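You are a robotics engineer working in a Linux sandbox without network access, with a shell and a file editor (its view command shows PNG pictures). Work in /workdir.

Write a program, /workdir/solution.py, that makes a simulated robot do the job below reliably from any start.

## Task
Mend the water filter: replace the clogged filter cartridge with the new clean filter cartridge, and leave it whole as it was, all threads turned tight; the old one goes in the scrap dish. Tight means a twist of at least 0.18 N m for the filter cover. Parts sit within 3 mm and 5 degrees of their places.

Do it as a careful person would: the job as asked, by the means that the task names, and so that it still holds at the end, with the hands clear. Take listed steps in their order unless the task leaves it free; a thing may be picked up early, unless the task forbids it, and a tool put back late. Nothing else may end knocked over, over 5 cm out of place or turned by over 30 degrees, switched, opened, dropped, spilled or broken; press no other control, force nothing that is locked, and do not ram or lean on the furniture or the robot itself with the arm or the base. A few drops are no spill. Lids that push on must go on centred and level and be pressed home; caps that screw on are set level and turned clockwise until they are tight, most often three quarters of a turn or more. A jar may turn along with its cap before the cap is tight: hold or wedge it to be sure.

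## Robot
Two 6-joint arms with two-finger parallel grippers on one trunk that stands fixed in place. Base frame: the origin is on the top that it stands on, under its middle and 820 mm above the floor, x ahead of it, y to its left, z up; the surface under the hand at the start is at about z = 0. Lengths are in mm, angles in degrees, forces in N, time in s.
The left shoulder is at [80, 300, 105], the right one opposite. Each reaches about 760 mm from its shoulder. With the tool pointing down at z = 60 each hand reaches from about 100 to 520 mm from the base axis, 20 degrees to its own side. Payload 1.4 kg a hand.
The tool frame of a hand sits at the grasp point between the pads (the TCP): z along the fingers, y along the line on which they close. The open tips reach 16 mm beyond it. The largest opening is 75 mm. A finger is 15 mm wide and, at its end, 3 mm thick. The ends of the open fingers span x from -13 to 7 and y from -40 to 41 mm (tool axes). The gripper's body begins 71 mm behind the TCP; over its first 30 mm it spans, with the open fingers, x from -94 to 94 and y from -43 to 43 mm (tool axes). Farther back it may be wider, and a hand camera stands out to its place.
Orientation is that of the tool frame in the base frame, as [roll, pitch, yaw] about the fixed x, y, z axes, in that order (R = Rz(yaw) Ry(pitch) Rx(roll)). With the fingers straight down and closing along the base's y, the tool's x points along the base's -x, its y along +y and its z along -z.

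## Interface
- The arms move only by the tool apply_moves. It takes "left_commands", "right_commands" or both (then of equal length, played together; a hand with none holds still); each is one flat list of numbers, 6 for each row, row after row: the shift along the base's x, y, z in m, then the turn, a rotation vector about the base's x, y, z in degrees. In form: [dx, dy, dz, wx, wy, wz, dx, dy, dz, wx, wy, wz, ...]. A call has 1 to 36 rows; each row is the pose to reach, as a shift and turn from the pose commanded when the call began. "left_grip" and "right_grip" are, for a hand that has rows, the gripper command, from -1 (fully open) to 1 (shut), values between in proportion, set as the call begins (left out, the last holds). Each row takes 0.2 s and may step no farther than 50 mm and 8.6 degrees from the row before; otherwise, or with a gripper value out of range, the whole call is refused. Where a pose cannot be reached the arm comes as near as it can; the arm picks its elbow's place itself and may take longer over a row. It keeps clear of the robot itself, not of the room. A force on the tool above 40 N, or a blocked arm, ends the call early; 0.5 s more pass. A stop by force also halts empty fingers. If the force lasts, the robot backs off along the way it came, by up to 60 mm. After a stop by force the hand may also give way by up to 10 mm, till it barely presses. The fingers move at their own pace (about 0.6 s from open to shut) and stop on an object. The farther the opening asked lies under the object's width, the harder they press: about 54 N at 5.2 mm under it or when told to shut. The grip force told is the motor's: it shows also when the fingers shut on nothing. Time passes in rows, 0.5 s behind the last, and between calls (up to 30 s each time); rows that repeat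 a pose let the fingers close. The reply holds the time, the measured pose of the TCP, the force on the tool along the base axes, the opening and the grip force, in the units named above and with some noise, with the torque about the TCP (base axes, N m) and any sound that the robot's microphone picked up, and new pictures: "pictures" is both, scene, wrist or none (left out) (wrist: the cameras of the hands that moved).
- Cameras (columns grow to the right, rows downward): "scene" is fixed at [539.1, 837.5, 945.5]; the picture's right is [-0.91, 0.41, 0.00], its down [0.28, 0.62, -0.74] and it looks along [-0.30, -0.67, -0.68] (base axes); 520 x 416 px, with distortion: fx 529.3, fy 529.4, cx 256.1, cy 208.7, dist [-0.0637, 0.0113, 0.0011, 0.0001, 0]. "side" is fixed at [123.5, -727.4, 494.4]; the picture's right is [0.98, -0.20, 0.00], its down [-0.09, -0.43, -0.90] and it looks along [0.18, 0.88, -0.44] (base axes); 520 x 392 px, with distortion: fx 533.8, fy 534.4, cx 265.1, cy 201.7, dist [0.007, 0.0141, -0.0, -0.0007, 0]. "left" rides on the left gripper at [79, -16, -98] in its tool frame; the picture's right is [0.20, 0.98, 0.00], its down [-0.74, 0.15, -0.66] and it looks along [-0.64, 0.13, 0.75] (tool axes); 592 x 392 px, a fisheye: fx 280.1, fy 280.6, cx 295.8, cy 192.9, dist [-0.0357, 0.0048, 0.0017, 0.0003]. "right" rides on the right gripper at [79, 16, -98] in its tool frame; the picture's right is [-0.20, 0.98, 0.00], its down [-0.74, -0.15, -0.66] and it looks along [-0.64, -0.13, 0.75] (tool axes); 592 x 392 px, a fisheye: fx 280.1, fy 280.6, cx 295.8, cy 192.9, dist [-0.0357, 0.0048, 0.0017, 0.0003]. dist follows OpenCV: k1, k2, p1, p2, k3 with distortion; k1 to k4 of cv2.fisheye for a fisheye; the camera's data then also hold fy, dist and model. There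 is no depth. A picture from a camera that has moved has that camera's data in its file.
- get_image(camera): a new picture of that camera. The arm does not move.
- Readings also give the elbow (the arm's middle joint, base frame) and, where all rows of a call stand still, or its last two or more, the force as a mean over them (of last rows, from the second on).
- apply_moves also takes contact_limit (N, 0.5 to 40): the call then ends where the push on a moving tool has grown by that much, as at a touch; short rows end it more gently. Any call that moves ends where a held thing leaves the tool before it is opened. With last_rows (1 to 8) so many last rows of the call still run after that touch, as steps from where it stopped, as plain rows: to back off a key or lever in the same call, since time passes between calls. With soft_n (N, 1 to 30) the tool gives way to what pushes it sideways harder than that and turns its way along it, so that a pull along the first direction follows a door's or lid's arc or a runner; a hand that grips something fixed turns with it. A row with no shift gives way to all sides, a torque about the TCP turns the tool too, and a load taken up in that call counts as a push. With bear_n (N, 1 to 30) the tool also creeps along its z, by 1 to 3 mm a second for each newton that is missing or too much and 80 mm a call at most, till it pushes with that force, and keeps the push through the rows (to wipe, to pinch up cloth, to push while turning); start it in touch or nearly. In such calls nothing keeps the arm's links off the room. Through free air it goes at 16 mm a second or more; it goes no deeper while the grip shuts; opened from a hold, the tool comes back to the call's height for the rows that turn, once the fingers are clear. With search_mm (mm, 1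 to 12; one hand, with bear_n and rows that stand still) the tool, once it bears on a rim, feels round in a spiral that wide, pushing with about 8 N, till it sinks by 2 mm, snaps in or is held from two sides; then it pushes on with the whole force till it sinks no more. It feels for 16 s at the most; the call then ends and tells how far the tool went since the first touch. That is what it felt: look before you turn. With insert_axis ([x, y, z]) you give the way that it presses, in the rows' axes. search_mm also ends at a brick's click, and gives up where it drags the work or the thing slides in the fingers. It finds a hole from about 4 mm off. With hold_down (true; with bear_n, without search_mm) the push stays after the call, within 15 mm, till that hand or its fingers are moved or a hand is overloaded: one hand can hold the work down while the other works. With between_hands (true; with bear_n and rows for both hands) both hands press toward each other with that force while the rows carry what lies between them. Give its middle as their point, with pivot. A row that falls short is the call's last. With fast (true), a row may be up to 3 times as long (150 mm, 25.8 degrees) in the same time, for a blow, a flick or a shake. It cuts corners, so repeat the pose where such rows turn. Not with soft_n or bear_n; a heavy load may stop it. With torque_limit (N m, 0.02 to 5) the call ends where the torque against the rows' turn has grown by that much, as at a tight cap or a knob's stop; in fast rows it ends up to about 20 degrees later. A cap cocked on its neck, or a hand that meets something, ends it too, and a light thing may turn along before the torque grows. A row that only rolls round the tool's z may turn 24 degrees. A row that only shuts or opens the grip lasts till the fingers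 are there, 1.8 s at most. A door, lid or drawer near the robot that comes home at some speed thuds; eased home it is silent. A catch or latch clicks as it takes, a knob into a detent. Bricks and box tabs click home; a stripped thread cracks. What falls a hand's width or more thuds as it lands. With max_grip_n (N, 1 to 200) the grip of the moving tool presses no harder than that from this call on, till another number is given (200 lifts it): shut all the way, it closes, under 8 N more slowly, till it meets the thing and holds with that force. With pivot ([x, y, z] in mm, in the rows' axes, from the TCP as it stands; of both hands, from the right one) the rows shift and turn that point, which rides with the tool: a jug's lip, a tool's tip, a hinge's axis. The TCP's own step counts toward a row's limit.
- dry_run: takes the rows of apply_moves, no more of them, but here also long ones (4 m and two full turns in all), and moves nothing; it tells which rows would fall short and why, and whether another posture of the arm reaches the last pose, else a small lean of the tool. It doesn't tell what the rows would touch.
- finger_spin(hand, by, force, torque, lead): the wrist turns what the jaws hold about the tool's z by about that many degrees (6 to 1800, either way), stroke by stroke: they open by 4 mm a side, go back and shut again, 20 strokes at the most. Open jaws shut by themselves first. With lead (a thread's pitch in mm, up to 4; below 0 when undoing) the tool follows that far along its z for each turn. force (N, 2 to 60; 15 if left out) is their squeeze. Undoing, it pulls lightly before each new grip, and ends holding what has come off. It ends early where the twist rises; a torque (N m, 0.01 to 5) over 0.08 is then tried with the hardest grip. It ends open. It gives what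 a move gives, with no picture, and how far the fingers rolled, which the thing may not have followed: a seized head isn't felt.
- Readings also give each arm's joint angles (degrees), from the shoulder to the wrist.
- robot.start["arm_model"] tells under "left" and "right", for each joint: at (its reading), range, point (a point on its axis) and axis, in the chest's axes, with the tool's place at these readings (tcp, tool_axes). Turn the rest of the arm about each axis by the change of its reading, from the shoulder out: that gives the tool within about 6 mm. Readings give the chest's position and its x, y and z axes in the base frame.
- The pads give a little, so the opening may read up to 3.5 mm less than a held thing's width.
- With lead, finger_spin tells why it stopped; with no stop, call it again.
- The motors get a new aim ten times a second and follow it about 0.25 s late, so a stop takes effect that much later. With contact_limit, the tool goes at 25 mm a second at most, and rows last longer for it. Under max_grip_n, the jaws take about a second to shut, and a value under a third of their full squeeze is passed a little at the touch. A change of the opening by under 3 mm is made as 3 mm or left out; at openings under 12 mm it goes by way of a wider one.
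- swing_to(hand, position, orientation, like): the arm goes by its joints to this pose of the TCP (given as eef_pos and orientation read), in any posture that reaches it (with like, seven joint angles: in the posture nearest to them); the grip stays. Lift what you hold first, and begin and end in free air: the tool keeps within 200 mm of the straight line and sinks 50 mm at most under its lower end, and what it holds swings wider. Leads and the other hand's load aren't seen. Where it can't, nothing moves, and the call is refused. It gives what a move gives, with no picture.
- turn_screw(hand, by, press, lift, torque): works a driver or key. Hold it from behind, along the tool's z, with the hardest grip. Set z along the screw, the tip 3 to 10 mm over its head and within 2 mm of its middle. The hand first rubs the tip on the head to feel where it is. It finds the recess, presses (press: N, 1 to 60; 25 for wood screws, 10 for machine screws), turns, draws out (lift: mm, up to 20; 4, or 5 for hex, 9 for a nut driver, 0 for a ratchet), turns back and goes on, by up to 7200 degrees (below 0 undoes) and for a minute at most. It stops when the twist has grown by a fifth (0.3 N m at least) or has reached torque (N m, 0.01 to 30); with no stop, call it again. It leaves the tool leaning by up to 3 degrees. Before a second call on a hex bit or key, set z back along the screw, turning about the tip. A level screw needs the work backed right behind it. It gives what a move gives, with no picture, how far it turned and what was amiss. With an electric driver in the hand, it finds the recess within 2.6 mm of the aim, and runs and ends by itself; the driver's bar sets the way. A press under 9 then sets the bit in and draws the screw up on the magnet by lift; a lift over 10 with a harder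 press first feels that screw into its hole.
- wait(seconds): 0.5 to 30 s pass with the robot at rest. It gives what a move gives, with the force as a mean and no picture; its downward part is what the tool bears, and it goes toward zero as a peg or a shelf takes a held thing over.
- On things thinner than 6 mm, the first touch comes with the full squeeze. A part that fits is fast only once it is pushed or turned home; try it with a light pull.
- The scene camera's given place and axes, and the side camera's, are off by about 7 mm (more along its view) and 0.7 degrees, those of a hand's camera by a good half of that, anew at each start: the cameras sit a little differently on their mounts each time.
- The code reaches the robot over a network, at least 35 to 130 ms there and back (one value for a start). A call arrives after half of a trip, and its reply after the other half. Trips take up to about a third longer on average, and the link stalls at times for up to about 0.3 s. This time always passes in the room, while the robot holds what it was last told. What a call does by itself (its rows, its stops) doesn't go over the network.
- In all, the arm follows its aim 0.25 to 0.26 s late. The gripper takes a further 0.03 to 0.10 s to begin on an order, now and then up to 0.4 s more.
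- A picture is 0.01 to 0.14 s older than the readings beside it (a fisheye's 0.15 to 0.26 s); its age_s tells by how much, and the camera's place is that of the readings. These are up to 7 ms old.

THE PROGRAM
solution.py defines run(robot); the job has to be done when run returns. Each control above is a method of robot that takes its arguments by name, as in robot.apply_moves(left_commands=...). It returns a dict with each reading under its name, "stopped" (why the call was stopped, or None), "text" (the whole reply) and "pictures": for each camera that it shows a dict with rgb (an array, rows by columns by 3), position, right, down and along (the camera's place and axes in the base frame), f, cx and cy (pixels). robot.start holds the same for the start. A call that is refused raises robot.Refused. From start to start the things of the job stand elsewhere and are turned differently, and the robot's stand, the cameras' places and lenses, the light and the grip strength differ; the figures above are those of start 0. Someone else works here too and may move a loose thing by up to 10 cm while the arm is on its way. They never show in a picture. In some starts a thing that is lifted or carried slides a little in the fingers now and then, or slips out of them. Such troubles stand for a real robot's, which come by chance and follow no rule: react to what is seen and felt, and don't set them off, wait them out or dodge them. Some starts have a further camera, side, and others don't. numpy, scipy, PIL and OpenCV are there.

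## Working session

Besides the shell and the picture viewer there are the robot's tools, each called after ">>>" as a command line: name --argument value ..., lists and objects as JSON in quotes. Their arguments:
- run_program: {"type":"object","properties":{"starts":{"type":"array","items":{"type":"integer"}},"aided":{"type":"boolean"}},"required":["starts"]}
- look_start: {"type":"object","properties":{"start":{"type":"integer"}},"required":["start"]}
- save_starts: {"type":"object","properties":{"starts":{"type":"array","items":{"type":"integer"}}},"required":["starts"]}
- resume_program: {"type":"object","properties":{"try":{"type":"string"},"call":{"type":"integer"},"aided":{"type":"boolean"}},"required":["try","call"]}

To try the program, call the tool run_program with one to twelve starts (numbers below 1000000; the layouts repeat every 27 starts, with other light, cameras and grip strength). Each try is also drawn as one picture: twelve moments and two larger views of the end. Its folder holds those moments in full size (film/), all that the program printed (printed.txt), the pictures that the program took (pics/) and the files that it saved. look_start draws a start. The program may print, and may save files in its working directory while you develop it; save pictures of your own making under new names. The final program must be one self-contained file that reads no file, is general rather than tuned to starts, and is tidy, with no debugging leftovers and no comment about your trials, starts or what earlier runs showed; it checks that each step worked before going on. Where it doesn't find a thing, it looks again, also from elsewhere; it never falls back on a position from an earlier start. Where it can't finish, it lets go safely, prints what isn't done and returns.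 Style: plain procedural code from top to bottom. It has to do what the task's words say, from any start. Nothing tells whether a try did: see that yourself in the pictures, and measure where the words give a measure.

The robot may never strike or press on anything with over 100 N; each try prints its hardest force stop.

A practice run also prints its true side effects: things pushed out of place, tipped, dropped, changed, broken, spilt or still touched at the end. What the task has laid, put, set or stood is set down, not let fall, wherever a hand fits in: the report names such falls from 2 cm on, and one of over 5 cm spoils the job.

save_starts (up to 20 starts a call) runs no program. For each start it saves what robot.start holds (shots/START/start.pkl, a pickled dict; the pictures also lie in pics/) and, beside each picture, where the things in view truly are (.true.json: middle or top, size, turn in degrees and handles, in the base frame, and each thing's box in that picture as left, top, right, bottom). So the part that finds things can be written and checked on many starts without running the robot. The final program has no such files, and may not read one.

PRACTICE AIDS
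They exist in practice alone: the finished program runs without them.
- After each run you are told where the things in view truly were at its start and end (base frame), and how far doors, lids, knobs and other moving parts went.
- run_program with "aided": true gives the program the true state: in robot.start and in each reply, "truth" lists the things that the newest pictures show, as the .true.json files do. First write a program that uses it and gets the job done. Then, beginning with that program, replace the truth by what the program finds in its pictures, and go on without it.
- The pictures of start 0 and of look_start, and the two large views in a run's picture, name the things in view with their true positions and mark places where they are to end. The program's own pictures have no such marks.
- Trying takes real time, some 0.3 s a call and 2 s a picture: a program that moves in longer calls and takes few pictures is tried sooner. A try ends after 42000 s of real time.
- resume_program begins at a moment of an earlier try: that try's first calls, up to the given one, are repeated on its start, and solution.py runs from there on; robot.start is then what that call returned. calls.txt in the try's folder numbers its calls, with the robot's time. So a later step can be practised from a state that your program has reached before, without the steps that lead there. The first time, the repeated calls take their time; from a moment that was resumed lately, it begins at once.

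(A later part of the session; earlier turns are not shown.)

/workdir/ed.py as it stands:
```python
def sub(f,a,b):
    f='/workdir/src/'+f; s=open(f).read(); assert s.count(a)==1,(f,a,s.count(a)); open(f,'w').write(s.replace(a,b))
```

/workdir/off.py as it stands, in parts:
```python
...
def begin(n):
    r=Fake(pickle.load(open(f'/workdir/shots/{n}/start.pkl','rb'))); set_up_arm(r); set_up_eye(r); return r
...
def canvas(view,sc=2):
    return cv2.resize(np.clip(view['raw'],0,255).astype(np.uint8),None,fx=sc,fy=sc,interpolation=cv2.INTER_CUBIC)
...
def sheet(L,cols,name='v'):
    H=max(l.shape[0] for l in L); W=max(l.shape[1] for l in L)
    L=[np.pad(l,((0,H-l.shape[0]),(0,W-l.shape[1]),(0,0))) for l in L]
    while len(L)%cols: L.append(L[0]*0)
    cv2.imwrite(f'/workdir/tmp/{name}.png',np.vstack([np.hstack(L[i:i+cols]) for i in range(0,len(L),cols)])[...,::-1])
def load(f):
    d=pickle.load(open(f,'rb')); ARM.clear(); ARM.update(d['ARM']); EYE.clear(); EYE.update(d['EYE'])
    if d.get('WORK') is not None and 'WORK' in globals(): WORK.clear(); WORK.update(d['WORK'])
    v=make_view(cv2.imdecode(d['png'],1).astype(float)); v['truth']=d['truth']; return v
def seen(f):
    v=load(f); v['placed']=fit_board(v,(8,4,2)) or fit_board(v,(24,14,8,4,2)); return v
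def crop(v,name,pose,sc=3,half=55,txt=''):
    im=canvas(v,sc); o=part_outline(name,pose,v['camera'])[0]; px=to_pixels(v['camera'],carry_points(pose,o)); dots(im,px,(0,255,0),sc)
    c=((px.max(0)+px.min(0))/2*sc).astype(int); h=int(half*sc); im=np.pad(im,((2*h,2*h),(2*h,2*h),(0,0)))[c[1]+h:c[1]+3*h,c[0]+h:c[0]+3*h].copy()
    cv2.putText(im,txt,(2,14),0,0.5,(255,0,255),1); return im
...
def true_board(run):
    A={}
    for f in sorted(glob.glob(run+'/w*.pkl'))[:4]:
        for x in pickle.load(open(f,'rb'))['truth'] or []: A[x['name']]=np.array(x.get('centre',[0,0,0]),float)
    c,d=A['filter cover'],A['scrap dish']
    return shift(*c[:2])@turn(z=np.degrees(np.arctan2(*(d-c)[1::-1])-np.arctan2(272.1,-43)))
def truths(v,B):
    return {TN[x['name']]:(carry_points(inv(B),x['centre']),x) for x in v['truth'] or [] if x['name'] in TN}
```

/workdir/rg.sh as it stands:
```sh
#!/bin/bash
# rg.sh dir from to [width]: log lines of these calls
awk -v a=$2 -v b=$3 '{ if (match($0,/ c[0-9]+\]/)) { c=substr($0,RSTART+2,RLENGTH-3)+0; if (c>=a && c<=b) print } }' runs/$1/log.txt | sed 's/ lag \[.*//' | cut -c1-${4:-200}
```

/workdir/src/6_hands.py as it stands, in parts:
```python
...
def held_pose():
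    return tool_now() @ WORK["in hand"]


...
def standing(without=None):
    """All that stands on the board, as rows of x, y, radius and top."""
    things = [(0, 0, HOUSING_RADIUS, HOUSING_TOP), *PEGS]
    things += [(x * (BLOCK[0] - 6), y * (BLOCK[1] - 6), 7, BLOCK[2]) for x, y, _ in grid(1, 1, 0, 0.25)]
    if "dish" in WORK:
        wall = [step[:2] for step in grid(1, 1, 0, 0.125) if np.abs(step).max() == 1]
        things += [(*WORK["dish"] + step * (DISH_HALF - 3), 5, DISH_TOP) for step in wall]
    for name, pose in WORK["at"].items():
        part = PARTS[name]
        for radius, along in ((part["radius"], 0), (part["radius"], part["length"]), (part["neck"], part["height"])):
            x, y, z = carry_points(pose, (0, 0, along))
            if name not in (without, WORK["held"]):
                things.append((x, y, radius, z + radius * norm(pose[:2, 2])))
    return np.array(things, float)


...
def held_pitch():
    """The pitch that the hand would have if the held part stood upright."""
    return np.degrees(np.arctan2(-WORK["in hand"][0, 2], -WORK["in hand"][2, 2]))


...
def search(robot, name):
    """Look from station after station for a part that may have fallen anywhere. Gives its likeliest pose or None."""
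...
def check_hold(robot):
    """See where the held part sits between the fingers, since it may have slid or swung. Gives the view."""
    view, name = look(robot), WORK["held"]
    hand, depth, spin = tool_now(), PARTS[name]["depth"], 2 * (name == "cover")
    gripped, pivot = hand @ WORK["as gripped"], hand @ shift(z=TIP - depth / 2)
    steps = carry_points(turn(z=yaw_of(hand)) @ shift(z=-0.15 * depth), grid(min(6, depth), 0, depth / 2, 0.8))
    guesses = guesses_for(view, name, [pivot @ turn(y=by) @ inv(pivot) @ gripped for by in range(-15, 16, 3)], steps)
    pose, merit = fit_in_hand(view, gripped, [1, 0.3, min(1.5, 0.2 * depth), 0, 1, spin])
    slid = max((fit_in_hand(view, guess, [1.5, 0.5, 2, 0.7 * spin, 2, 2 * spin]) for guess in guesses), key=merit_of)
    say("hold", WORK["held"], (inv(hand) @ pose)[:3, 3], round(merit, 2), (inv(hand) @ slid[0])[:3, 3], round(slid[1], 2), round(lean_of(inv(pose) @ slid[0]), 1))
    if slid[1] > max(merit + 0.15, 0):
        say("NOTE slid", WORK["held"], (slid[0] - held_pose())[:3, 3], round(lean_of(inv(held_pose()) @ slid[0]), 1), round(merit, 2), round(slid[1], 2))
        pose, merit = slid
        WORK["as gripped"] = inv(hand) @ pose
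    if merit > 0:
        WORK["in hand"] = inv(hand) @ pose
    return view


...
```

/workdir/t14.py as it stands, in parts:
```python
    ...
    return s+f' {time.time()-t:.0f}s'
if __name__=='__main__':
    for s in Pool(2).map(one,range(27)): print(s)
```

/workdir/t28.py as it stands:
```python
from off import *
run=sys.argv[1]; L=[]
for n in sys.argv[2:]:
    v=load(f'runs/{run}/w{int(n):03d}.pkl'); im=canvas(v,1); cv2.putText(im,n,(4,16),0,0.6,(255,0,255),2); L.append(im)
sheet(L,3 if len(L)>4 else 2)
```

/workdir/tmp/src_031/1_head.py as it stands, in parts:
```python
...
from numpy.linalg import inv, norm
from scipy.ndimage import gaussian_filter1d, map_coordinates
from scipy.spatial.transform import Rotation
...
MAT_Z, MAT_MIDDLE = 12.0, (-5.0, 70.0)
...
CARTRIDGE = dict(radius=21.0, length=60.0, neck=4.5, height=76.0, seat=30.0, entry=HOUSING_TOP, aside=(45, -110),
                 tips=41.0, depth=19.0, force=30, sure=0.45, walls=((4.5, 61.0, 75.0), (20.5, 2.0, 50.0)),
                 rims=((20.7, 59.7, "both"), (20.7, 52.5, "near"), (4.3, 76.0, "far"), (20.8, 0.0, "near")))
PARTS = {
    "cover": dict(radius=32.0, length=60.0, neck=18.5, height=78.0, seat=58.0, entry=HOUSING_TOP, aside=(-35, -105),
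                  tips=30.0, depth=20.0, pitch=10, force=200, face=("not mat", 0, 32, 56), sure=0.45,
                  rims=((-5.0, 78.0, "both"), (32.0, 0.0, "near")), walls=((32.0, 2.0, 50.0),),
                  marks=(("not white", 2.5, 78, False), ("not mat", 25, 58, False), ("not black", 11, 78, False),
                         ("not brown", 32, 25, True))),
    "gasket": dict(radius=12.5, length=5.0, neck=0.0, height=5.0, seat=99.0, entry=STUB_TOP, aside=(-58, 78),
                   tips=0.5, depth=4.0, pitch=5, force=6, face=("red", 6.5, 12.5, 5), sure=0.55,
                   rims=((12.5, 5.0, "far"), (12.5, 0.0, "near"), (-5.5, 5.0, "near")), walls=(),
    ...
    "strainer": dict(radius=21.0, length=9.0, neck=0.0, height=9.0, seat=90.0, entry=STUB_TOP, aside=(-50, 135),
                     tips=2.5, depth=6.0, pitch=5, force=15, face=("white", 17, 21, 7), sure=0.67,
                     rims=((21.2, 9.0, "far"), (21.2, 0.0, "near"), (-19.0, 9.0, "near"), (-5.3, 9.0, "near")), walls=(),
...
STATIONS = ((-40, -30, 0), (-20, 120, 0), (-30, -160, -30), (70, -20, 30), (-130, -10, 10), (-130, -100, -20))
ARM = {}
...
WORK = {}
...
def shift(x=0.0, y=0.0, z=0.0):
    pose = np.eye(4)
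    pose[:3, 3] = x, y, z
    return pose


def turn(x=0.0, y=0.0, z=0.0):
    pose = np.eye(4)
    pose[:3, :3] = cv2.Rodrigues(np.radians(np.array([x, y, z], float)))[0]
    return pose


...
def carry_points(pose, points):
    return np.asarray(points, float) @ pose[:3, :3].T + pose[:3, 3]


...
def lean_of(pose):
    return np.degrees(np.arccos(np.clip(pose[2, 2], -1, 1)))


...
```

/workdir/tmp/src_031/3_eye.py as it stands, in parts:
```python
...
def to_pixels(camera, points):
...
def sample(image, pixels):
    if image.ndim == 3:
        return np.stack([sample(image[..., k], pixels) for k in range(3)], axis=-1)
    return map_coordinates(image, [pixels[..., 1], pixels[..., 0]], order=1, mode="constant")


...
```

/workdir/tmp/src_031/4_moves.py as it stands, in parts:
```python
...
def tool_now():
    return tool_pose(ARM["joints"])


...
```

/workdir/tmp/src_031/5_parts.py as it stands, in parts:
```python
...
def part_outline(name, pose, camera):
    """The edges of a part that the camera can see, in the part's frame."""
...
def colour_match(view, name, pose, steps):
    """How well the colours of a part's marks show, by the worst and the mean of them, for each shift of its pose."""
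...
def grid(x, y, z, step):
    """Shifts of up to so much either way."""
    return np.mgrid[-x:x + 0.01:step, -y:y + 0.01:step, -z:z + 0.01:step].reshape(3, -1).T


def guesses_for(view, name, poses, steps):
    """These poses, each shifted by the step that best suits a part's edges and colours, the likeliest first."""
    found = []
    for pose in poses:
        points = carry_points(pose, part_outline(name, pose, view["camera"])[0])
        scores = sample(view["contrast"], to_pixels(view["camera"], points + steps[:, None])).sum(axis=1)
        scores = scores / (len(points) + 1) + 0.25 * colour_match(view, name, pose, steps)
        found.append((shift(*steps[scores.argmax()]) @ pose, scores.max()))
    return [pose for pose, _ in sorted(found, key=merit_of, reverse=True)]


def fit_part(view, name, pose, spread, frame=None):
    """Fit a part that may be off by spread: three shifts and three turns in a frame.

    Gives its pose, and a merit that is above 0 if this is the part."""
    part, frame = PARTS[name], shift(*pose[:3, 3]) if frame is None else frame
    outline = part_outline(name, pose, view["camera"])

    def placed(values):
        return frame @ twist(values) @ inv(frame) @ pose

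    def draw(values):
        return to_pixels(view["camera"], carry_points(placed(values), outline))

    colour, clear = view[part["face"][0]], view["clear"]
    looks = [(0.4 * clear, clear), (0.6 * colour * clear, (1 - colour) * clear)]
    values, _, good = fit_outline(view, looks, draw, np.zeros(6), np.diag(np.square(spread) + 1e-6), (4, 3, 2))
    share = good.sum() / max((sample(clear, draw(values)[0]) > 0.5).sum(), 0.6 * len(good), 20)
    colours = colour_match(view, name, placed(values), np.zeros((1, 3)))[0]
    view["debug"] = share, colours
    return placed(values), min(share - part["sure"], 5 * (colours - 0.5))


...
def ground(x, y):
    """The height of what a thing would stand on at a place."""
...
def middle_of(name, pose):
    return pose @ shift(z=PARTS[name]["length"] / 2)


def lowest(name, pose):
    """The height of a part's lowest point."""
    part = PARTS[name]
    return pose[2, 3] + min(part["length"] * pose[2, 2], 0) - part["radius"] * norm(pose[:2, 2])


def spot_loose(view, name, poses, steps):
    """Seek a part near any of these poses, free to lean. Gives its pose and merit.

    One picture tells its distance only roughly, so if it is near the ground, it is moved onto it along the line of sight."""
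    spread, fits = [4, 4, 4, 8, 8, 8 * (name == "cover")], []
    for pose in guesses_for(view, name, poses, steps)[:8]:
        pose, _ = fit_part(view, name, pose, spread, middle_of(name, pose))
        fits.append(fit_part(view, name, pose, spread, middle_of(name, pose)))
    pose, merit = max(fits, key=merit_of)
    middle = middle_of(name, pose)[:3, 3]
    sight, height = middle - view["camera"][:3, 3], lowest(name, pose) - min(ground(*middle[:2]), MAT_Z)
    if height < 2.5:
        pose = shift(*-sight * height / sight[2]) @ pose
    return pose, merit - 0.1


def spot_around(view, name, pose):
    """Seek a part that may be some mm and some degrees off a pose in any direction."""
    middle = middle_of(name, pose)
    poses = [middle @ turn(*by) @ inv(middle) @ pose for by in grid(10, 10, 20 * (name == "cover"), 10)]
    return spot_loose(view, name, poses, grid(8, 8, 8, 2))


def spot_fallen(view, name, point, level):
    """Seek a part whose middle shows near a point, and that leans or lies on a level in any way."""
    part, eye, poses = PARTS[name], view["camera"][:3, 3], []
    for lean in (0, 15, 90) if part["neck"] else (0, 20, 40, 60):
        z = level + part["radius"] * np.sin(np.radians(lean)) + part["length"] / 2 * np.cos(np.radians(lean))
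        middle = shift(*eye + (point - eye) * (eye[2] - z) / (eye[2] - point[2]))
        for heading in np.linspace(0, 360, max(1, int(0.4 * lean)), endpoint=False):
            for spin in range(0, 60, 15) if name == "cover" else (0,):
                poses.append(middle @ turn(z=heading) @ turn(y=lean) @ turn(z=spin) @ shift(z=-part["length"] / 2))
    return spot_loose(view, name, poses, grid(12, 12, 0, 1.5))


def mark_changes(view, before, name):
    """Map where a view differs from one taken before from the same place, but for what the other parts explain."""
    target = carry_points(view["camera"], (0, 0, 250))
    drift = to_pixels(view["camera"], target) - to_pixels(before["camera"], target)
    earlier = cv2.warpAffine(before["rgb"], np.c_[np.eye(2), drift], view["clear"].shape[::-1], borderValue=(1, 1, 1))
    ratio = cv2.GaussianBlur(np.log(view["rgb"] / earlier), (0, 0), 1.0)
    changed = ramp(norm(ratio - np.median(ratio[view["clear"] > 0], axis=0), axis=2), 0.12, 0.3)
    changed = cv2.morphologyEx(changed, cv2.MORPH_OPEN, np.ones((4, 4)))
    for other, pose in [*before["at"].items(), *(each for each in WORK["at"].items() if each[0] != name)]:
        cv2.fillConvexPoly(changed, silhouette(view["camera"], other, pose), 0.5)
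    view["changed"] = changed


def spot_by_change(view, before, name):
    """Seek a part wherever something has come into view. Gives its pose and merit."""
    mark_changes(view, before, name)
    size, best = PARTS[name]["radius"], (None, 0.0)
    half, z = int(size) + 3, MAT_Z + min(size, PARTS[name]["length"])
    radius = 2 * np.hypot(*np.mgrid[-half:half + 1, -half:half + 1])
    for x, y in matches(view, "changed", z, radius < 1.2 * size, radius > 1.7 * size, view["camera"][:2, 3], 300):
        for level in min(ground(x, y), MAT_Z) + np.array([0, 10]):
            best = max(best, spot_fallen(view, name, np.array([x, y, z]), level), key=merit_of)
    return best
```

```bash
cd /workdir && python3 - <<'E'
import glob,re
for d in sorted(glob.glob('runs/0[23][0-9]_start*')):
    if d[5:8] in ('029','028'): continue
    try: L=open(d+'/log.txt').read().split('\n')
    except: continue
    for i,l in enumerate(L):
        if 'SLIPPED' in l:
            name=re.search(r'SLIPPED ([a-z ]+)',l).group(1).strip()
            key={'cover':'cover','gasket':'gasket','strainer':'strainer','old cartridge':'clogged','new cartridge':'clean'}[name]
            g=lambda s:(re.search(key+r':(\[[^]]*\]t\w+)',s) or [0,None])[1]
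            prev=[x for x in L[:i] if '] view' in x][-1]; nxt=[g(x) for x in L[i:] if '] view' in x][:3]
            fol=[x for x in L[max(0,i-3):i] if 'TXT' in x and 'row' in x]
            print(d[5:],l[:70],'| after',prev.split(' by ')[1].split()[0],g(prev),'->',[n for n in nxt if n][:1],re.search(r'row \d+',fol[0])[0] if fol else '')
E
grep -c "NOTE slid" runs/02[13]_*/log.txt runs/031*/log.txt | grep -v ":0"
```

```text
021_start2 [589 c395] SLIPPED cover [ 41.74 133.77 114.55] 0.0 | after pick_up [338, 43, 51]t0 -> ['[343, 48, 51]t0'] row 8
021_start5 [328 c191] SLIPPED strainer [ -0.49   0.41 115.97] 0.0 | after pick_up [311, -18, 95]t1 -> ['[312, -18, 95]t0'] row 5
022_start2 [586 c395] SLIPPED cover [ 38.37 127.54 121.75] 0.0 | after note_grip [337, 39, 51]t0 -> ['[341, 44, 51]t0'] row 8
022_start7 [429 c262] SLIPPED new cartridge [  49.89 -109.1    90.76] 0.0 | after note_grip [330, -217, 50]t0 -> ['[336, -215, 50]t0'] row 6
023_start14 [296 c157] SLIPPED gasket [-56.37  73.6   34.3 ] 0.0 | after check_hold [239, 8, 121]t1 -> ['[235, 1, 15]t0'] row 6
030_start41 [992 c596] SLIPPED old cartridge [-41.57 136.28 103.19] 0.0 | after note_grip [247, 69, 50]t0 -> ['[297, 105, 33]t90'] row 7
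031_start2701 [382 c236] SLIPPED old cartridge [ -2.62  -1.6  100.56] 0.0 | after note_grip [283, -89, 68]t0 -> ['[283, -89, 68]t0'] row 6
031_start2703 [611 c398] SLIPPED cover [ -24.43 -105.66  119.33] 0.0 | after note_grip [277, -156, 51]t0 -> ['[147, 152, 35]t123'] row 8
031_start2704 [326 c188] SLIPPED gasket [-55.83  73.98  12.43] 4.4 | after check_hold [239, 50, 37]t114 -> ['[239, 45, 24]t90'] row 5
031_start2704 [500 c301] SLIPPED gasket [-54.94  71.62  11.21] 7.1 | after check_hold [243, 48, 41]t121 -> ['[242, 45, 24]t90'] 
031_start2706 [551 c360] SLIPPED gasket [-54.07  73.94 122.48] 0.0 | after note_grip [249, 15, 15]t0 -> ['[254, 14, 15]t0'] row 8
031_start2707 [618 c401] SLIPPED gasket [ -0.69  -3.06 119.57] 0.0 | after check_hold [242, -27, 121]t1 -> ['[289, -109, 105]t29'] row 7
031_start2707 [673 c445] SLIPPED gasket [ -0.7   -0.62 112.42] 0.0 | after check_hold [290, -104, 114]t24 -> ['[289, -105, 104]t17'] row 1
031_start2708 [602 c392] SLIPPED cover [ -29.4  -106.45  107.33] 0.0 | after note_grip [284, -152, 51]t0 -> ['[288, -149, 51]t0'] row 7
runs/023_start10/log.txt:1
runs/023_start11/log.txt:1
runs/023_start15/log.txt:2
runs/023_start16/log.txt:2
runs/023_start21/log.txt:1
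runs/023_start8/log.txt:1
runs/031_start2703/log.txt:1
runs/031_start2707/log.txt:2
runs/031_start2708/log.txt:1
```

```bash
cd /workdir && ./rg.sh 030_start41 70 150 235 | sed 's/cover:.*//; s/housing:.*//; s/scrap.*//' | grep -v "trim\|follow"; python3 - <<'E'
from off import *
begin(0); print(ARM['range'], ARM['at'], ARM['points'], ARM['axes'])
E
```

```text
[104 c70] view 15 by look_from tool [-19.6 119.1 166.3] gap 75.1 clean:[255, 69, 33]t90 
[104 c70] NOTE seeking new cartridge (-20, 120, 0) (np.float64(0.31), array([-50., 119.,  33.]), 89)
[104 c70] FOUND new cartridge [-50.39 118.67  33.  ] 89
[117 c77] view 16 by find_part tool [-18.1 149.6  81.9] gap 56.0 clean:[255, 69, 33]t90 
[117 c77] spot new cartridge -> [-50.8 118.5  33. ]r[-35.  84.  35.]
[127 c84] view 17 by note_grip tool [-17.7 150.   40.4] gap 40.9 clean:[255, 69, 33]t90 
[127 c84] gripped new cartridge 40.9 [45.92  0.2   2.98] 0.1
[131 c87] view 18 by check_hold tool [-17.6 150.3 165.8] gap 40.9 clean:[255, 70, 155]t98 
[131 c87] hold new cartridge [45.04 -0.17  4.68] 0.3 [45.   -0.17  4.75] 0.31 0.0
[134 c90] view 19 by check_hold tool [-19.1 150.3 180.9] gap 40.9 clean:[255, 70, 170]t100 
[134 c90] hold new cartridge [45.06 -0.1   4.67] 0.31 [44.95 -0.09  4.92] 0.29 0.1
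[134 c90] spot_on_mat -> [ 28.8 130.1  12. ]
[142 c93] view 20 by check_hold tool [ 15.7 134.1 167. ] gap 40.9 clean:[326, 66, 161]t86 
[142 c93] hold new cartridge [45.04 -0.08  4.84] 0.24 [44.91 -0.    5.1 ] 0.24 0.1
[142 c93] spot_on_mat -> [ 28.8 130.1  12. ]
[146 c96] view 21 by check_hold tool [ 11.9 133.   61.6] gap 40.9 clean:[325, 65, 55]t89 
[146 c96] hold new cartridge [45.02 -0.06  4.78] 0.32 [44.94 -0.04  4.95] 0.3 0.0
[146 c96] spot_on_mat -> [ 28.8 130.1  12. ]
[152 c100] release [ 56.61 119.87  31.32] [-2.0, -3.0, 1.4]
[158 c105] view 22 by find_part tool [ 11.9 131.4  79.2] gap 56.0 clean:[326, 61, 33]t90 
[158 c105] spot new cartridge -> [ 57.4 114.8  43.7]r[-129.   21.  107.]
[158 c105] MOVED new cartridge astray [ 57.37 114.81  43.69] 101
[164 c110] view 23 by find_part tool [ 12.4 128.3  80.1] gap 56.0 clean:[326, 61, 33]t90 
[164 c110] spot new cartridge -> [ 57.3 116.6  33. ]r[-119.   18.  120.]
[170 c115] view 24 by find_part tool [  2.7 130.7  76. ] gap 56.0 clean:[326, 61, 33]t90 
[170 c115] spot new cartridge -> [ 56.4 116.2  33.2]r[-119.   19.  119.]
[182 c124] view 25 by note_grip tool [  2.  132.8  39.4] gap 40.6 clean:[326, 61, 33]t90 
[182 c124] gripped new cartridge 40.6 [43.31  0.09 37.95] 0.19
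[186 c127] view 26 by check_hold tool [  1.6 131.7 161.5] gap 40.6 clean:[326, 60, 155]t90 
[186 c127] hold new cartridge [42.81 -0.09 38.91] 0.3 [42.56  0.01 38.78] 0.31 1.1
[190 c130] view 27 by check_hold tool [  1.1 130.  169. ] gap 40.6 clean:[326, 58, 162]t90 
[190 c130] hold new cartridge [42.79 -0.1  38.97] 0.3 [42.55  0.01 38.85] 0.31 1.0
[190 c130] spot_on_mat -> [  43.8 -114.9   12. ]
[207 c133] view 28 by check_hold tool [  34.7 -118.6  195.8] gap 40.6 clean:[344, -178, 160]t179 
[207 c133] BOARD False (np.int64(24), 45)
[207 c133] hold new cartridge [42.54 -0.03 39.32] 0.25 [42.39 -0.02 39.4 ] 0.28 0.5
[207 c133] spot_on_mat -> [  43.8 -114.9   12. ]
[219 c136] view 29 by check_hold tool [  33.6 -118.1   89.4] gap 40.6 clean:[344, -178, 53]t178 
[219 c136] hold new cartridge [42.79  0.15 38.99] 0.33 [42.74  0.15 39.14] 0.31 0.0
[219 c136] spot_on_mat -> [  43.8 -114.9   12. ]
[234 c140] NOTE rests off [  62.02 -109.55   24.58] 12.0
[234 c141] view 30 by check_hold tool [  53.1 -113.3   81.6] gap 40.6 clean:[355, -172, 49]t163 
[234 c141] hold new cartridge [42.91  0.27 38.75] -1.21 [47.25  0.09 27.58] 0.12 13.9
[234 c141] NOTE slid new cartridge [-11.12  -4.55   2.36] 14.5 -1.21 0.12
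[238 c143] NOTE rests off [  58.56 -110.17   25.36] 12.0
[238 c144] view 31 by check_hold tool [  60.  -109.7   80.1] gap 40.6 clean:[359, -171, 48]t156 
[238 c144] hold new cartridge [48.49  0.11 26.25] -0.97 [51.41 -0.08 15.02] 0.25 14.6
[238 c144] NOTE slid new cartridge [-11.86  -5.01   3.09] 14.3 -0.97 0.25
[242 c146] NOTE rests off [  52.25 -112.98   26.2 ] 12.0
[242 c147] view 32 by check_hold tool [  65.1 -107.7   77.9] gap 40.6 clean:[362, -169, 47]t152 
[242 c147] hold new cartridge [51.78 -0.03 11.47] 0.27 [51.62 -0.22 10.17] 0.34 2.1
[242 c147] release [  48.83 -113.99   27.52] [-3.3, -0.1, 3.3]
[[-148.  173.]
 [ -88.  118.]
 [  35.  175.]
 [ -88.   88.]
 [   2.  178.]
 [-118.  118.]] [ 0.64 25.95 73.8  81.38 89.14  0.85] [[  60.1 -299.9   64.1]
 [  80.1 -299.7  105. ]
 [ 195.6 -298.4  342.4]
 [ 447.2 -295.6  360.1]
 [ 485.2 -295.2  285.3]
 [ 445.1 -295.1  250.8]] [[ 0.    0.    1.  ]
 [-0.01  1.    0.  ]
 [-0.01  1.    0.  ]
 [-0.01  1.    0.  ]
 [-1.   -0.01  0.02]
 [-0.02  0.01 -1.  ]]
```

```bash
cd /workdir && python3 - <<'E'
from off import *
for n in (24,25,27,28,29):
    v=load(f'runs/030_start41/w{n:03d}.pkl')
    print(n,ARM['joints'],WORK['held'],held_pitch(),held_pose()[:3,3],lean_of(held_pose()),tool_now()[:3,2])
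E
python3 t28.py 030_start41 22 24 25 27 28 29; ./rg.sh 030_start41 128 138 | grep follow
```

```text
24 [ 77.25  33.81  85.76  58.72 128.77 -89.01] None 94.5944323877209 [ 39.41 120.59 100.57] 133.50897185113527 [ 0.6  -0.19 -0.78]
25 [ 76.47  36.02  88.48  53.1  124.98 -89.19] new cartridge 55.18984588455174 [ 56.48 116.46  33.25] 90.23527906206893 [ 0.55 -0.17 -0.82]
27 [ 76.28  32.56  64.13  82.67 124.91 -89.4 ] new cartridge 54.84537117549824 [ 55.97 113.25 161.72] 89.88704046558892 [ 0.54 -0.19 -0.82]
28 [ 22.5  -31.87 125.23  30.75  87.73  -0.12] new cartridge 54.86920275070823 [  40.61 -116.22  138.26] 0.9041460441450622 [ 0.75  0.3  -0.59]
29 [ 22.93 -30.19 148.17   7.13  87.96  -0.1 ] new cartridge 54.5175833294722 [  38.94 -115.85   31.77] 1.5545218709055388 [ 0.74  0.3  -0.6 ]
[190 c129]   follow 5 free d [-0.  0. -2.  2.  0. -0.] e [-0.03 -0.01  0.31  0.15 -0.01  0.06] mm [-0.1 -1.5 -1.3]
[207 c132]   follow 34 free d [-54. -64.  61. -53. -37.  89.] e [-0.1   0.01  0.22  0.68 -0.12 -0.04] mm [-2.2 -1.1 -3.7]
[219 c135]   follow 8 free d [  0.   1.  23. -25.   0.   0.] e [ 0.13  0.48 -0.1   1.18 -0.07 -0.11] mm [-3.2 -0.5 -5.2]
[231 c138]   follow 5 free d [ 0.  2.  4. -7.  0.  0.] e [-0.06 -0.51 -0.74 -1.01  0.06  0.07] mm [ 6.   2.1 11.1]
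```

View /workdir/tmp/v.png

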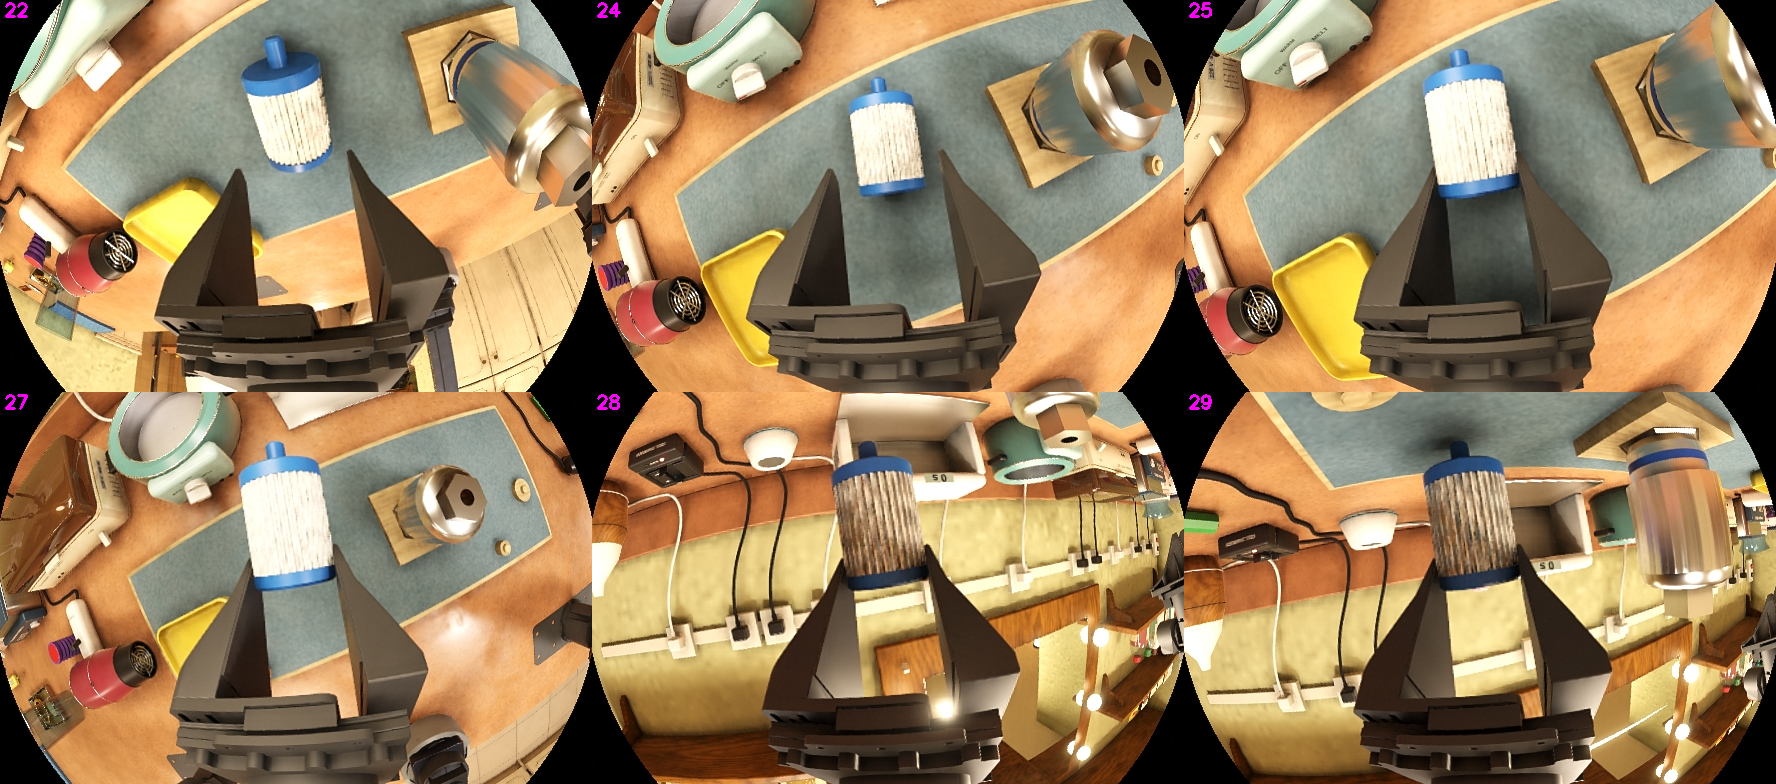

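```bash
cd /workdir && grep -n "\] view" runs/030_start40/log.txt | awk -F'view ' '{print $1 $2}' | grep -E "c(2[01][0-9]|9[2-4][0-9])\]" | cut -c1-75; cat > t28.py <<'E'
from off import *
L=[]
for n in sys.argv[1:]:
    if 'start' in n: run=n; continue
    v=load(f'runs/{run}/w{int(n):03d}.pkl'); im=canvas(v,1)[:310]; cv2.putText(im,n,(4,16),0,0.6,(255,0,255),2); L.append(im)
sheet(L,3 if len(L)>4 else 2)
E
grep "\] view" runs/031_start2703/log.txt | tail -22 | head -8| cut -c1-75
```

```text
140:[362 c203] 33 by find_part tool [ 28.2 162.5 126.2] gap 75.1 clean:[251
144:[372 c208] 34 by look_from tool [ 25.8 161.9 170.2] gap 75.1 clean:[251
147:[377 c213] 35 by look_from tool [-19.  118.7 165.4] gap 75.1 clean:[251
151:[396 c218] 36 by look_from tool [ 69.2 -20.5 167. ] gap 75.1 clean:[251
699:[1878 c923] 165 by find_part tool [-33.7 144.6 124.5] gap 55.8 clean:[2
703:[1885 c926] 166 by look_from tool [-33.6 143.7 171.7] gap 55.8 clean:[2
706:[1890 c931] 167 by look_from tool [-19.3 121.9 164.9] gap 74.9 clean:[2
709:[1898 c934] 168 by look_from tool [-40.6 -28.8 167. ] gap 74.9 clean:[2
712:[1905 c937] 169 by look_from tool [-131.1  -10.2  168.9] gap 74.9 clean
715:[1913 c940] 170 by look_from tool [ 68.1 -20.2 170.1] gap 74.9 clean:[2
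718:[1922 c943] 171 by look_from tool [-131.7 -102.2  167. ] gap 74.9 clean
721:[1929 c946] 172 by look_from tool [ -29.4 -159.3  170.2] gap 74.9 clean
[617 c404] view 70 by look_from tool [ -26.9 -106.8  168.8] gap 75.0 clean:
[624 c409] view 71 by look_from tool [ -30.6 -159.8  169. ] gap 75.0 clean:
[641 c412] view 72 by look_from tool [-39.5 -31.3 167.9] gap 75.0 clean:[30
[657 c415] view 73 by look_from tool [-130.5 -101.3  170.6] gap 75.0 clean:
[674 c418] view 74 by look_from tool [ 69.7 -21.1 167.7] gap 75.0 clean:[30
[691 c421] view 75 by look_from tool [-132.   -11.7  168.9] gap 75.0 clean:
[706 c424] view 76 by look_from tool [-20.5 120.2 167.5] gap 75.0 clean:[30
[730 c431] view 77 by find_part tool [-144.7  168.5   91.5] gap 75.0 clean:
```

```bash
cd /workdir && python3 t28.py 031_start2703 72 75 76 77 030_start40 35 36 167 168 170
```

```text
(no output)
```

View /workdir/tmp/v.png

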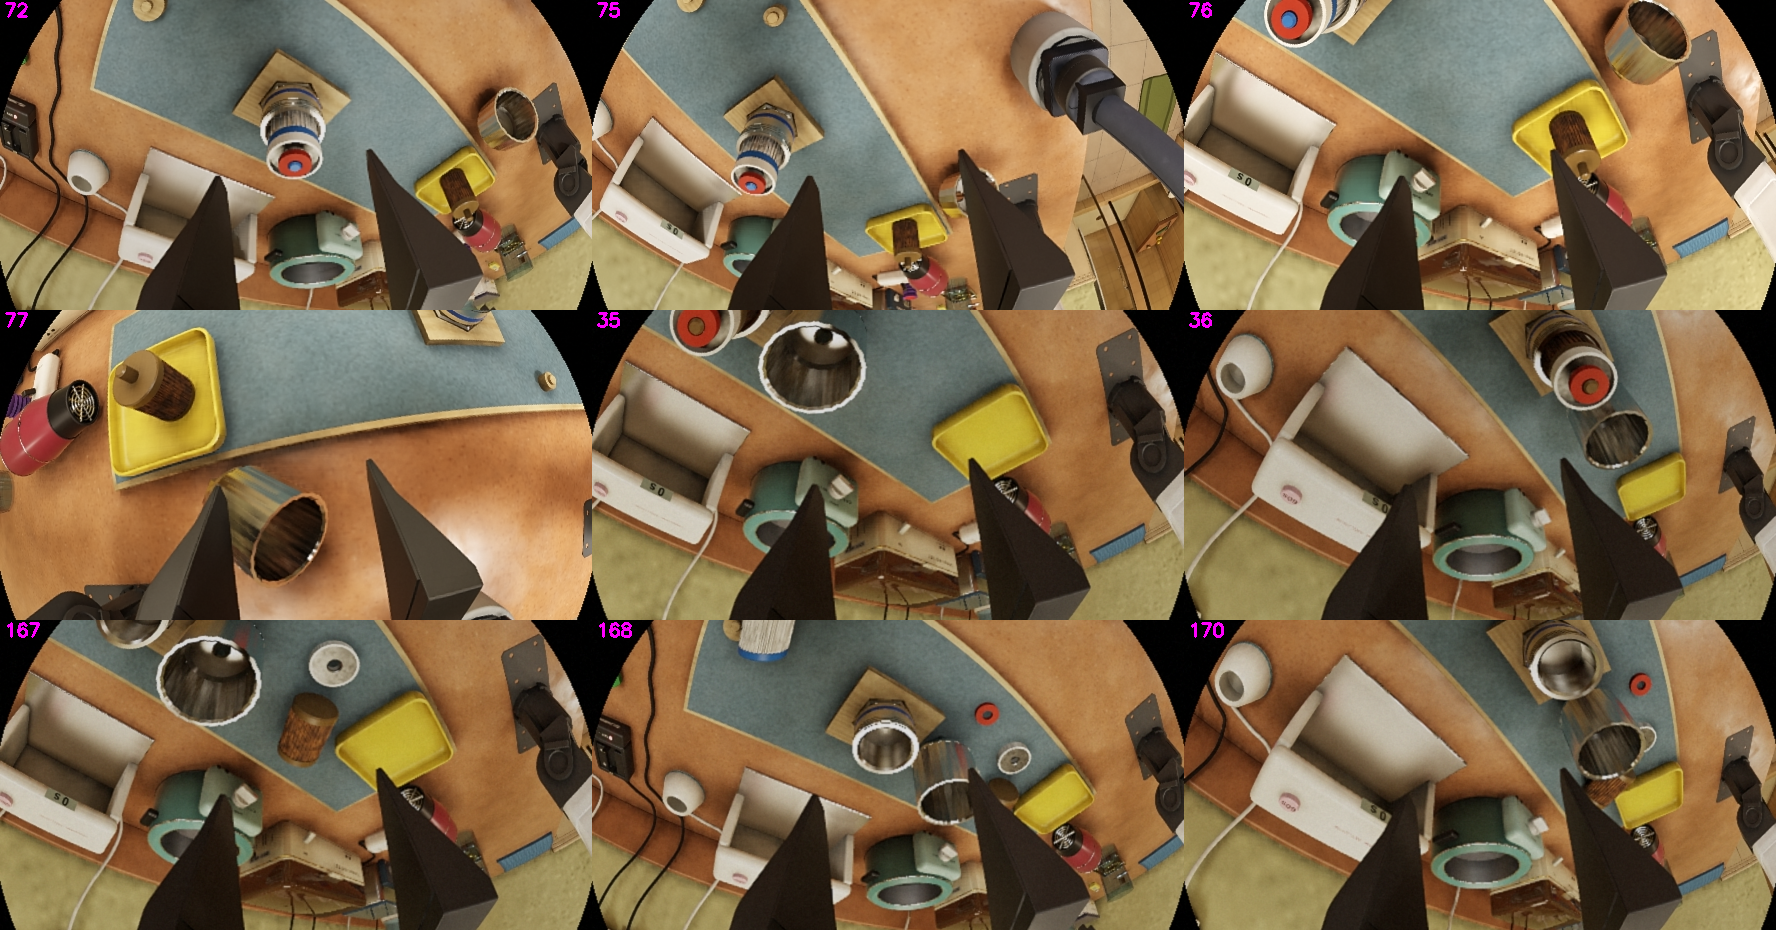

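```bash
cd /workdir && python3 - <<'E'
from ed import sub
import re
s=open('src/5_parts.py').read()
a=s.index('def guesses_for'); b=s.index('def fit_part')
s=s[:a]+'''def guesses_for(views, name, poses, steps):
    """These poses, each shifted by the step that best suits a part's edges and colours, the likeliest first."""
    found = []
    for pose in poses:
        scores = np.zeros(len(steps))
        for view in views:
            points = carry_points(pose, part_outline(name, pose, view["camera"])[0])
            edges = sample(view["contrast"], to_pixels(view["camera"], points + steps[:, None]))
            scores += edges.sum(axis=1) / (len(points) + 1) + 0.25 * colour_match(view, name, pose, steps)
        found.append((shift(*steps[scores.argmax()]) @ pose, scores.max()))
    return [pose for pose, _ in sorted(found, key=merit_of, reverse=True)]


'''+s[b:]
a=s.index('def spot_loose'); b=s.index('def mark_changes')
s=s[:a]+'''def spot_loose(views, name, poses, steps):
    """Seek a part near any of these poses, free to lean. Gives its pose, and its merit in the two best views.

    The last view tells its distance only roughly, so if it is near the ground, it is moved onto it along the line of sight."""
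    spread, fits = [4, 4, 4, 8, 8, 8 * (name == "cover")], []
    for pose in guesses_for(views, name, poses, steps)[:8 * len(views)]:
        merits = []
        for view in views * 2:
            pose, merit = fit_part(view, name, pose, spread, middle_of(name, pose))
            merits.append(merit)
        fits.append((pose, np.mean(sorted(merits[len(views):])[-2:])))
    pose, merit = max(fits, key=merit_of)
    middle = middle_of(name, pose)[:3, 3]
    sight, height = middle - views[-1]["camera"][:3, 3], lowest(name, pose) - min(ground(*middle[:2]), MAT_Z)
    if height < 2.5:
        pose = shift(*-sight * height / sight[2]) @ pose
    return pose, merit - 0.1


def spot_fallen(views, name, point):
    """Seek a part whose middle is near a point, however it is turned, in the three views that show that point best."""
    part, poses = PARTS[name], []
    views = sorted(views, key=lambda view: sample(view["clear"], to_pixels(view["camera"], point + grid(20, 20, 0, 10))).mean()
                   / norm(view["camera"][:3, 3] - point))[-3:]
    for lean in range(0, 181 if part["neck"] else 91, 10):
        for heading in np.linspace(0, 360, int(35 * np.sin(np.radians(lean))) + 1, endpoint=False):
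            for spin in (0, 20, 40) if name == "cover" else (0,):
                poses.append(shift(*point) @ turn(z=heading) @ turn(y=lean) @ turn(z=spin) @ shift(z=-part["length"] / 2))
    guesses = [pose for view in views for pose in guesses_for([view], name, poses, grid(15, 15, 0, 2))[:20]]
    return spot_loose(views, name, guesses, grid(10, 10, 16, 2))


'''+s[b:]
a=s.index('def spot_by_change')
s=s[:a]+'''def changed_places(views, name):
    """The middles of the spaces of a part's size that have changed in the most views."""
    step, half, size, found = 5.0, (200, 340, 35), PARTS[name]["radius"], []
    points = grid(*half, step) + (-60, 60, 40)
    votes = sum(sample((view["changed"] - 0.5) * view["clear"], to_pixels(view["camera"], points)) for view in views)
    votes = gaussian_filter(votes.reshape([int(2 * each / step) + 1 for each in half]), 0.4 * size / step).ravel()
    while len(found) < 4 and votes.max() > 0:
        found.append(points[votes.argmax()])
        votes[norm(points[:, :2] - found[-1][:2], axis=1) < 2 * size] = -1
    return found
'''
s=s.replace('guesses_for(view, name','guesses_for([view], name')
open('src/5_parts.py','w').write(s)
for f in ('6_hands.py','7_job.py'):
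    t=open('src/'+f).read(); open('src/'+f,'w').write(t.replace('guesses_for(view, ','guesses_for([view], '))
sub('5_parts.py','return spot_loose(view, name, poses, grid(8, 8, 8, 2))','return spot_loose([view], name, poses, grid(8, 8, 8, 2))') if 'spot_loose(view, name, poses, grid(8' in s else None
sub('1_head.py','import gaussian_filter1d,','import gaussian_filter, gaussian_filter1d,')
sub('5_parts.py','def spot_fallen(','''def spot_around(view, name, pose):
    """Seek a part that may be some mm and some degrees off a pose in any direction."""
    middle = middle_of(name, pose)
    poses = [middle @ turn(*by) @ inv(middle) @ pose for by in grid(10, 10, 20 * (name == "cover"), 10)]
    return spot_loose([view], name, poses, grid(8, 8, 8, 2))


def spot_fallen(''')
sub('5_parts.py','''    part = PARTS[name]
    return pose[2, 3] + min(part["length"] * pose[2, 2], 0) - part["radius"] * norm(pose[:2, 2])
''','''    return pose[2, 3] + min(along * pose[2, 2] - radius * norm(pose[:2, 2]) for radius, along in PARTS[name]["shape"])
''')
sub('1_head.py','tips=41.0,','shape=((21.0, 0.0), (21.0, 60.0), (4.5, 76.0)),\n                 tips=41.0,')
sub('1_head.py','tips=30.0,','shape=((32.0, 0.0), (32.0, 54.0), (26.0, 60.0), (17.5, 78.0)),\n                  tips=30.0,')
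sub('1_head.py','tips=0.5,','shape=((12.5, 0.0), (12.5, 5.0)),\n                   tips=0.5,')
sub('1_head.py','tips=2.5,','shape=((21.0, 0.0), (21.0, 9.0)),\n                     tips=2.5,')
E
cat > t29.py <<'E'
# offline: multi-view search on every complete round of station views
from off import *
import re
def rounds(run):
    L=[l for l in open(run+'/log.txt') if '] view' in l]; R=[]; cur={}
    for l in L[10:]:
        n=int(l.split('view ')[1].split()[0]); xy=np.array(re.search(r'tool \[([^]]*)\]',l)[1].split(),float)
        st=[s for s in STATIONS if norm(xy[:2]-s[:2])<6 and 'look_from' in l]
        if st: cur[st[0]]=n
        else: cur={}
        if len(cur)==len(STATIONS): R.append((cur,l)); cur={}
    return R
def sought(run,line):
    T=open(run+'/log.txt').read(); return re.search(r'seeking ([a-z ]+[a-z])',T[T.index(line):])[1]
if __name__=='__main__':
  S=[]
  for run in sys.argv[1:]:
    run='runs/'+run; B=true_board(run); last=None
    for R,l in rounds(run):
        name=sought(run,l); views=[]; T={}
        for st,n in R.items():
            v=seen(f'{run}/w{n:03d}.pkl'); mark_changes(v,WORK['before'][st],name); views.append(v); T.update(truths(v,B))
        tr=(T[name][0].round(),T[name][1].get('tilt')) if name in T else None
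        if str((name,tr))==last: continue
        last=str((name,tr)); print(run,min(R.values()),name,'true',tr)
        for p in changed_places(views,name):
            t=time.time(); pose,m=spot_fallen(views,name,p); c=carry_points(pose,(0,0,PARTS[name]['height']/2))
            print('    ',p,'->',c.round(),round(lean_of(pose)),round(m,2),round(time.time()-t),'s',flush=True)
            if m>0 or (tr and norm(p-tr[0])<35):
                v=max(views,key=lambda v:sample(v['clear'],to_pixels(v['camera'],c+grid(20,20,0,10))).mean()/norm(v['camera'][:3,3]-c))
                S.append(crop(v,name,pose,2,65,f'{run[-4:]} {min(R.values())} {m:.2f} {lean_of(pose):.0f}'))
  sheet(S,6,os.environ.get('OUT','v'))
E
timeout 560 python3 t29.py 031_start2703 031_start2704 030_start40
```

```text
runs/031_start2703 71 cover true (array([-150.,  204.,   35.]), 123)
     [-135.  190.    5.] -> [-134.  196.   34.] 87 -0.01 20 s
     [-160.  250.    5.] -> [-153.  209.   37.] 124 0.17 20 s
     [-135.  125.   75.] -> [-133.  147.   65.] 46 -0.09 22 s
     [-200.  190.    5.] -> [-167.  182.   43.] 150 0.05 22 s
runs/030_start40 39 cover true (array([-5., 71., 51.]), 180)
     [-5. 80.  5.] -> [-9. 55. 55.] 70 -0.16 19 s
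     [ -20. -125.    5.] -> [ -40. -138.   62.] 34 -0.04 20 s
     [-40.  25.  70.] -> [-29.  11.  83.] 118 -0.03 19 s
     [ 35. 130.   5.] -> [17. 85. 61.] 52 -0.09 19 s
runs/030_start40 167 old cartridge true (array([ 19., 184.,  33.]), 90)
     [ -5. 205.   5.] -> [-11. 163.  52.] 53 -0.03 11 s
     [-20. 165.  40.] -> [ -0. 163.  55.] 26 -0.02 11 s
     [ -15. -130.    5.] -> [ -36. -148.   55.] 26 -1.07 10 s
     [-5. 85.  5.] -> [-1. 70. 55.] 32 -0.12 12 s
```

```bash
cd /workdir && cat > t30.py <<'E'
from t29 import *
L=[]
for run,k in (('031_start2703',0),('030_start40',0),('030_start40',-1)):
    run='runs/'+run; R,l=rounds(run)[k]; name=sought(run,l)
    for st in (STATIONS[0],STATIONS[1],STATIONS[3]):
        v=seen(f'{run}/w{R[st]:03d}.pkl'); mark_changes(v,WORK['before'][st],name)
        im=canvas(v,1)[:310].astype(float); c=(v['changed']*v['clear'])[:310]; im=im*0.5; im[...,1]+=120*c; L.append(im.astype(np.uint8))
sheet(L,3)
E
python3 t30.py
```

```text
(no output)
```

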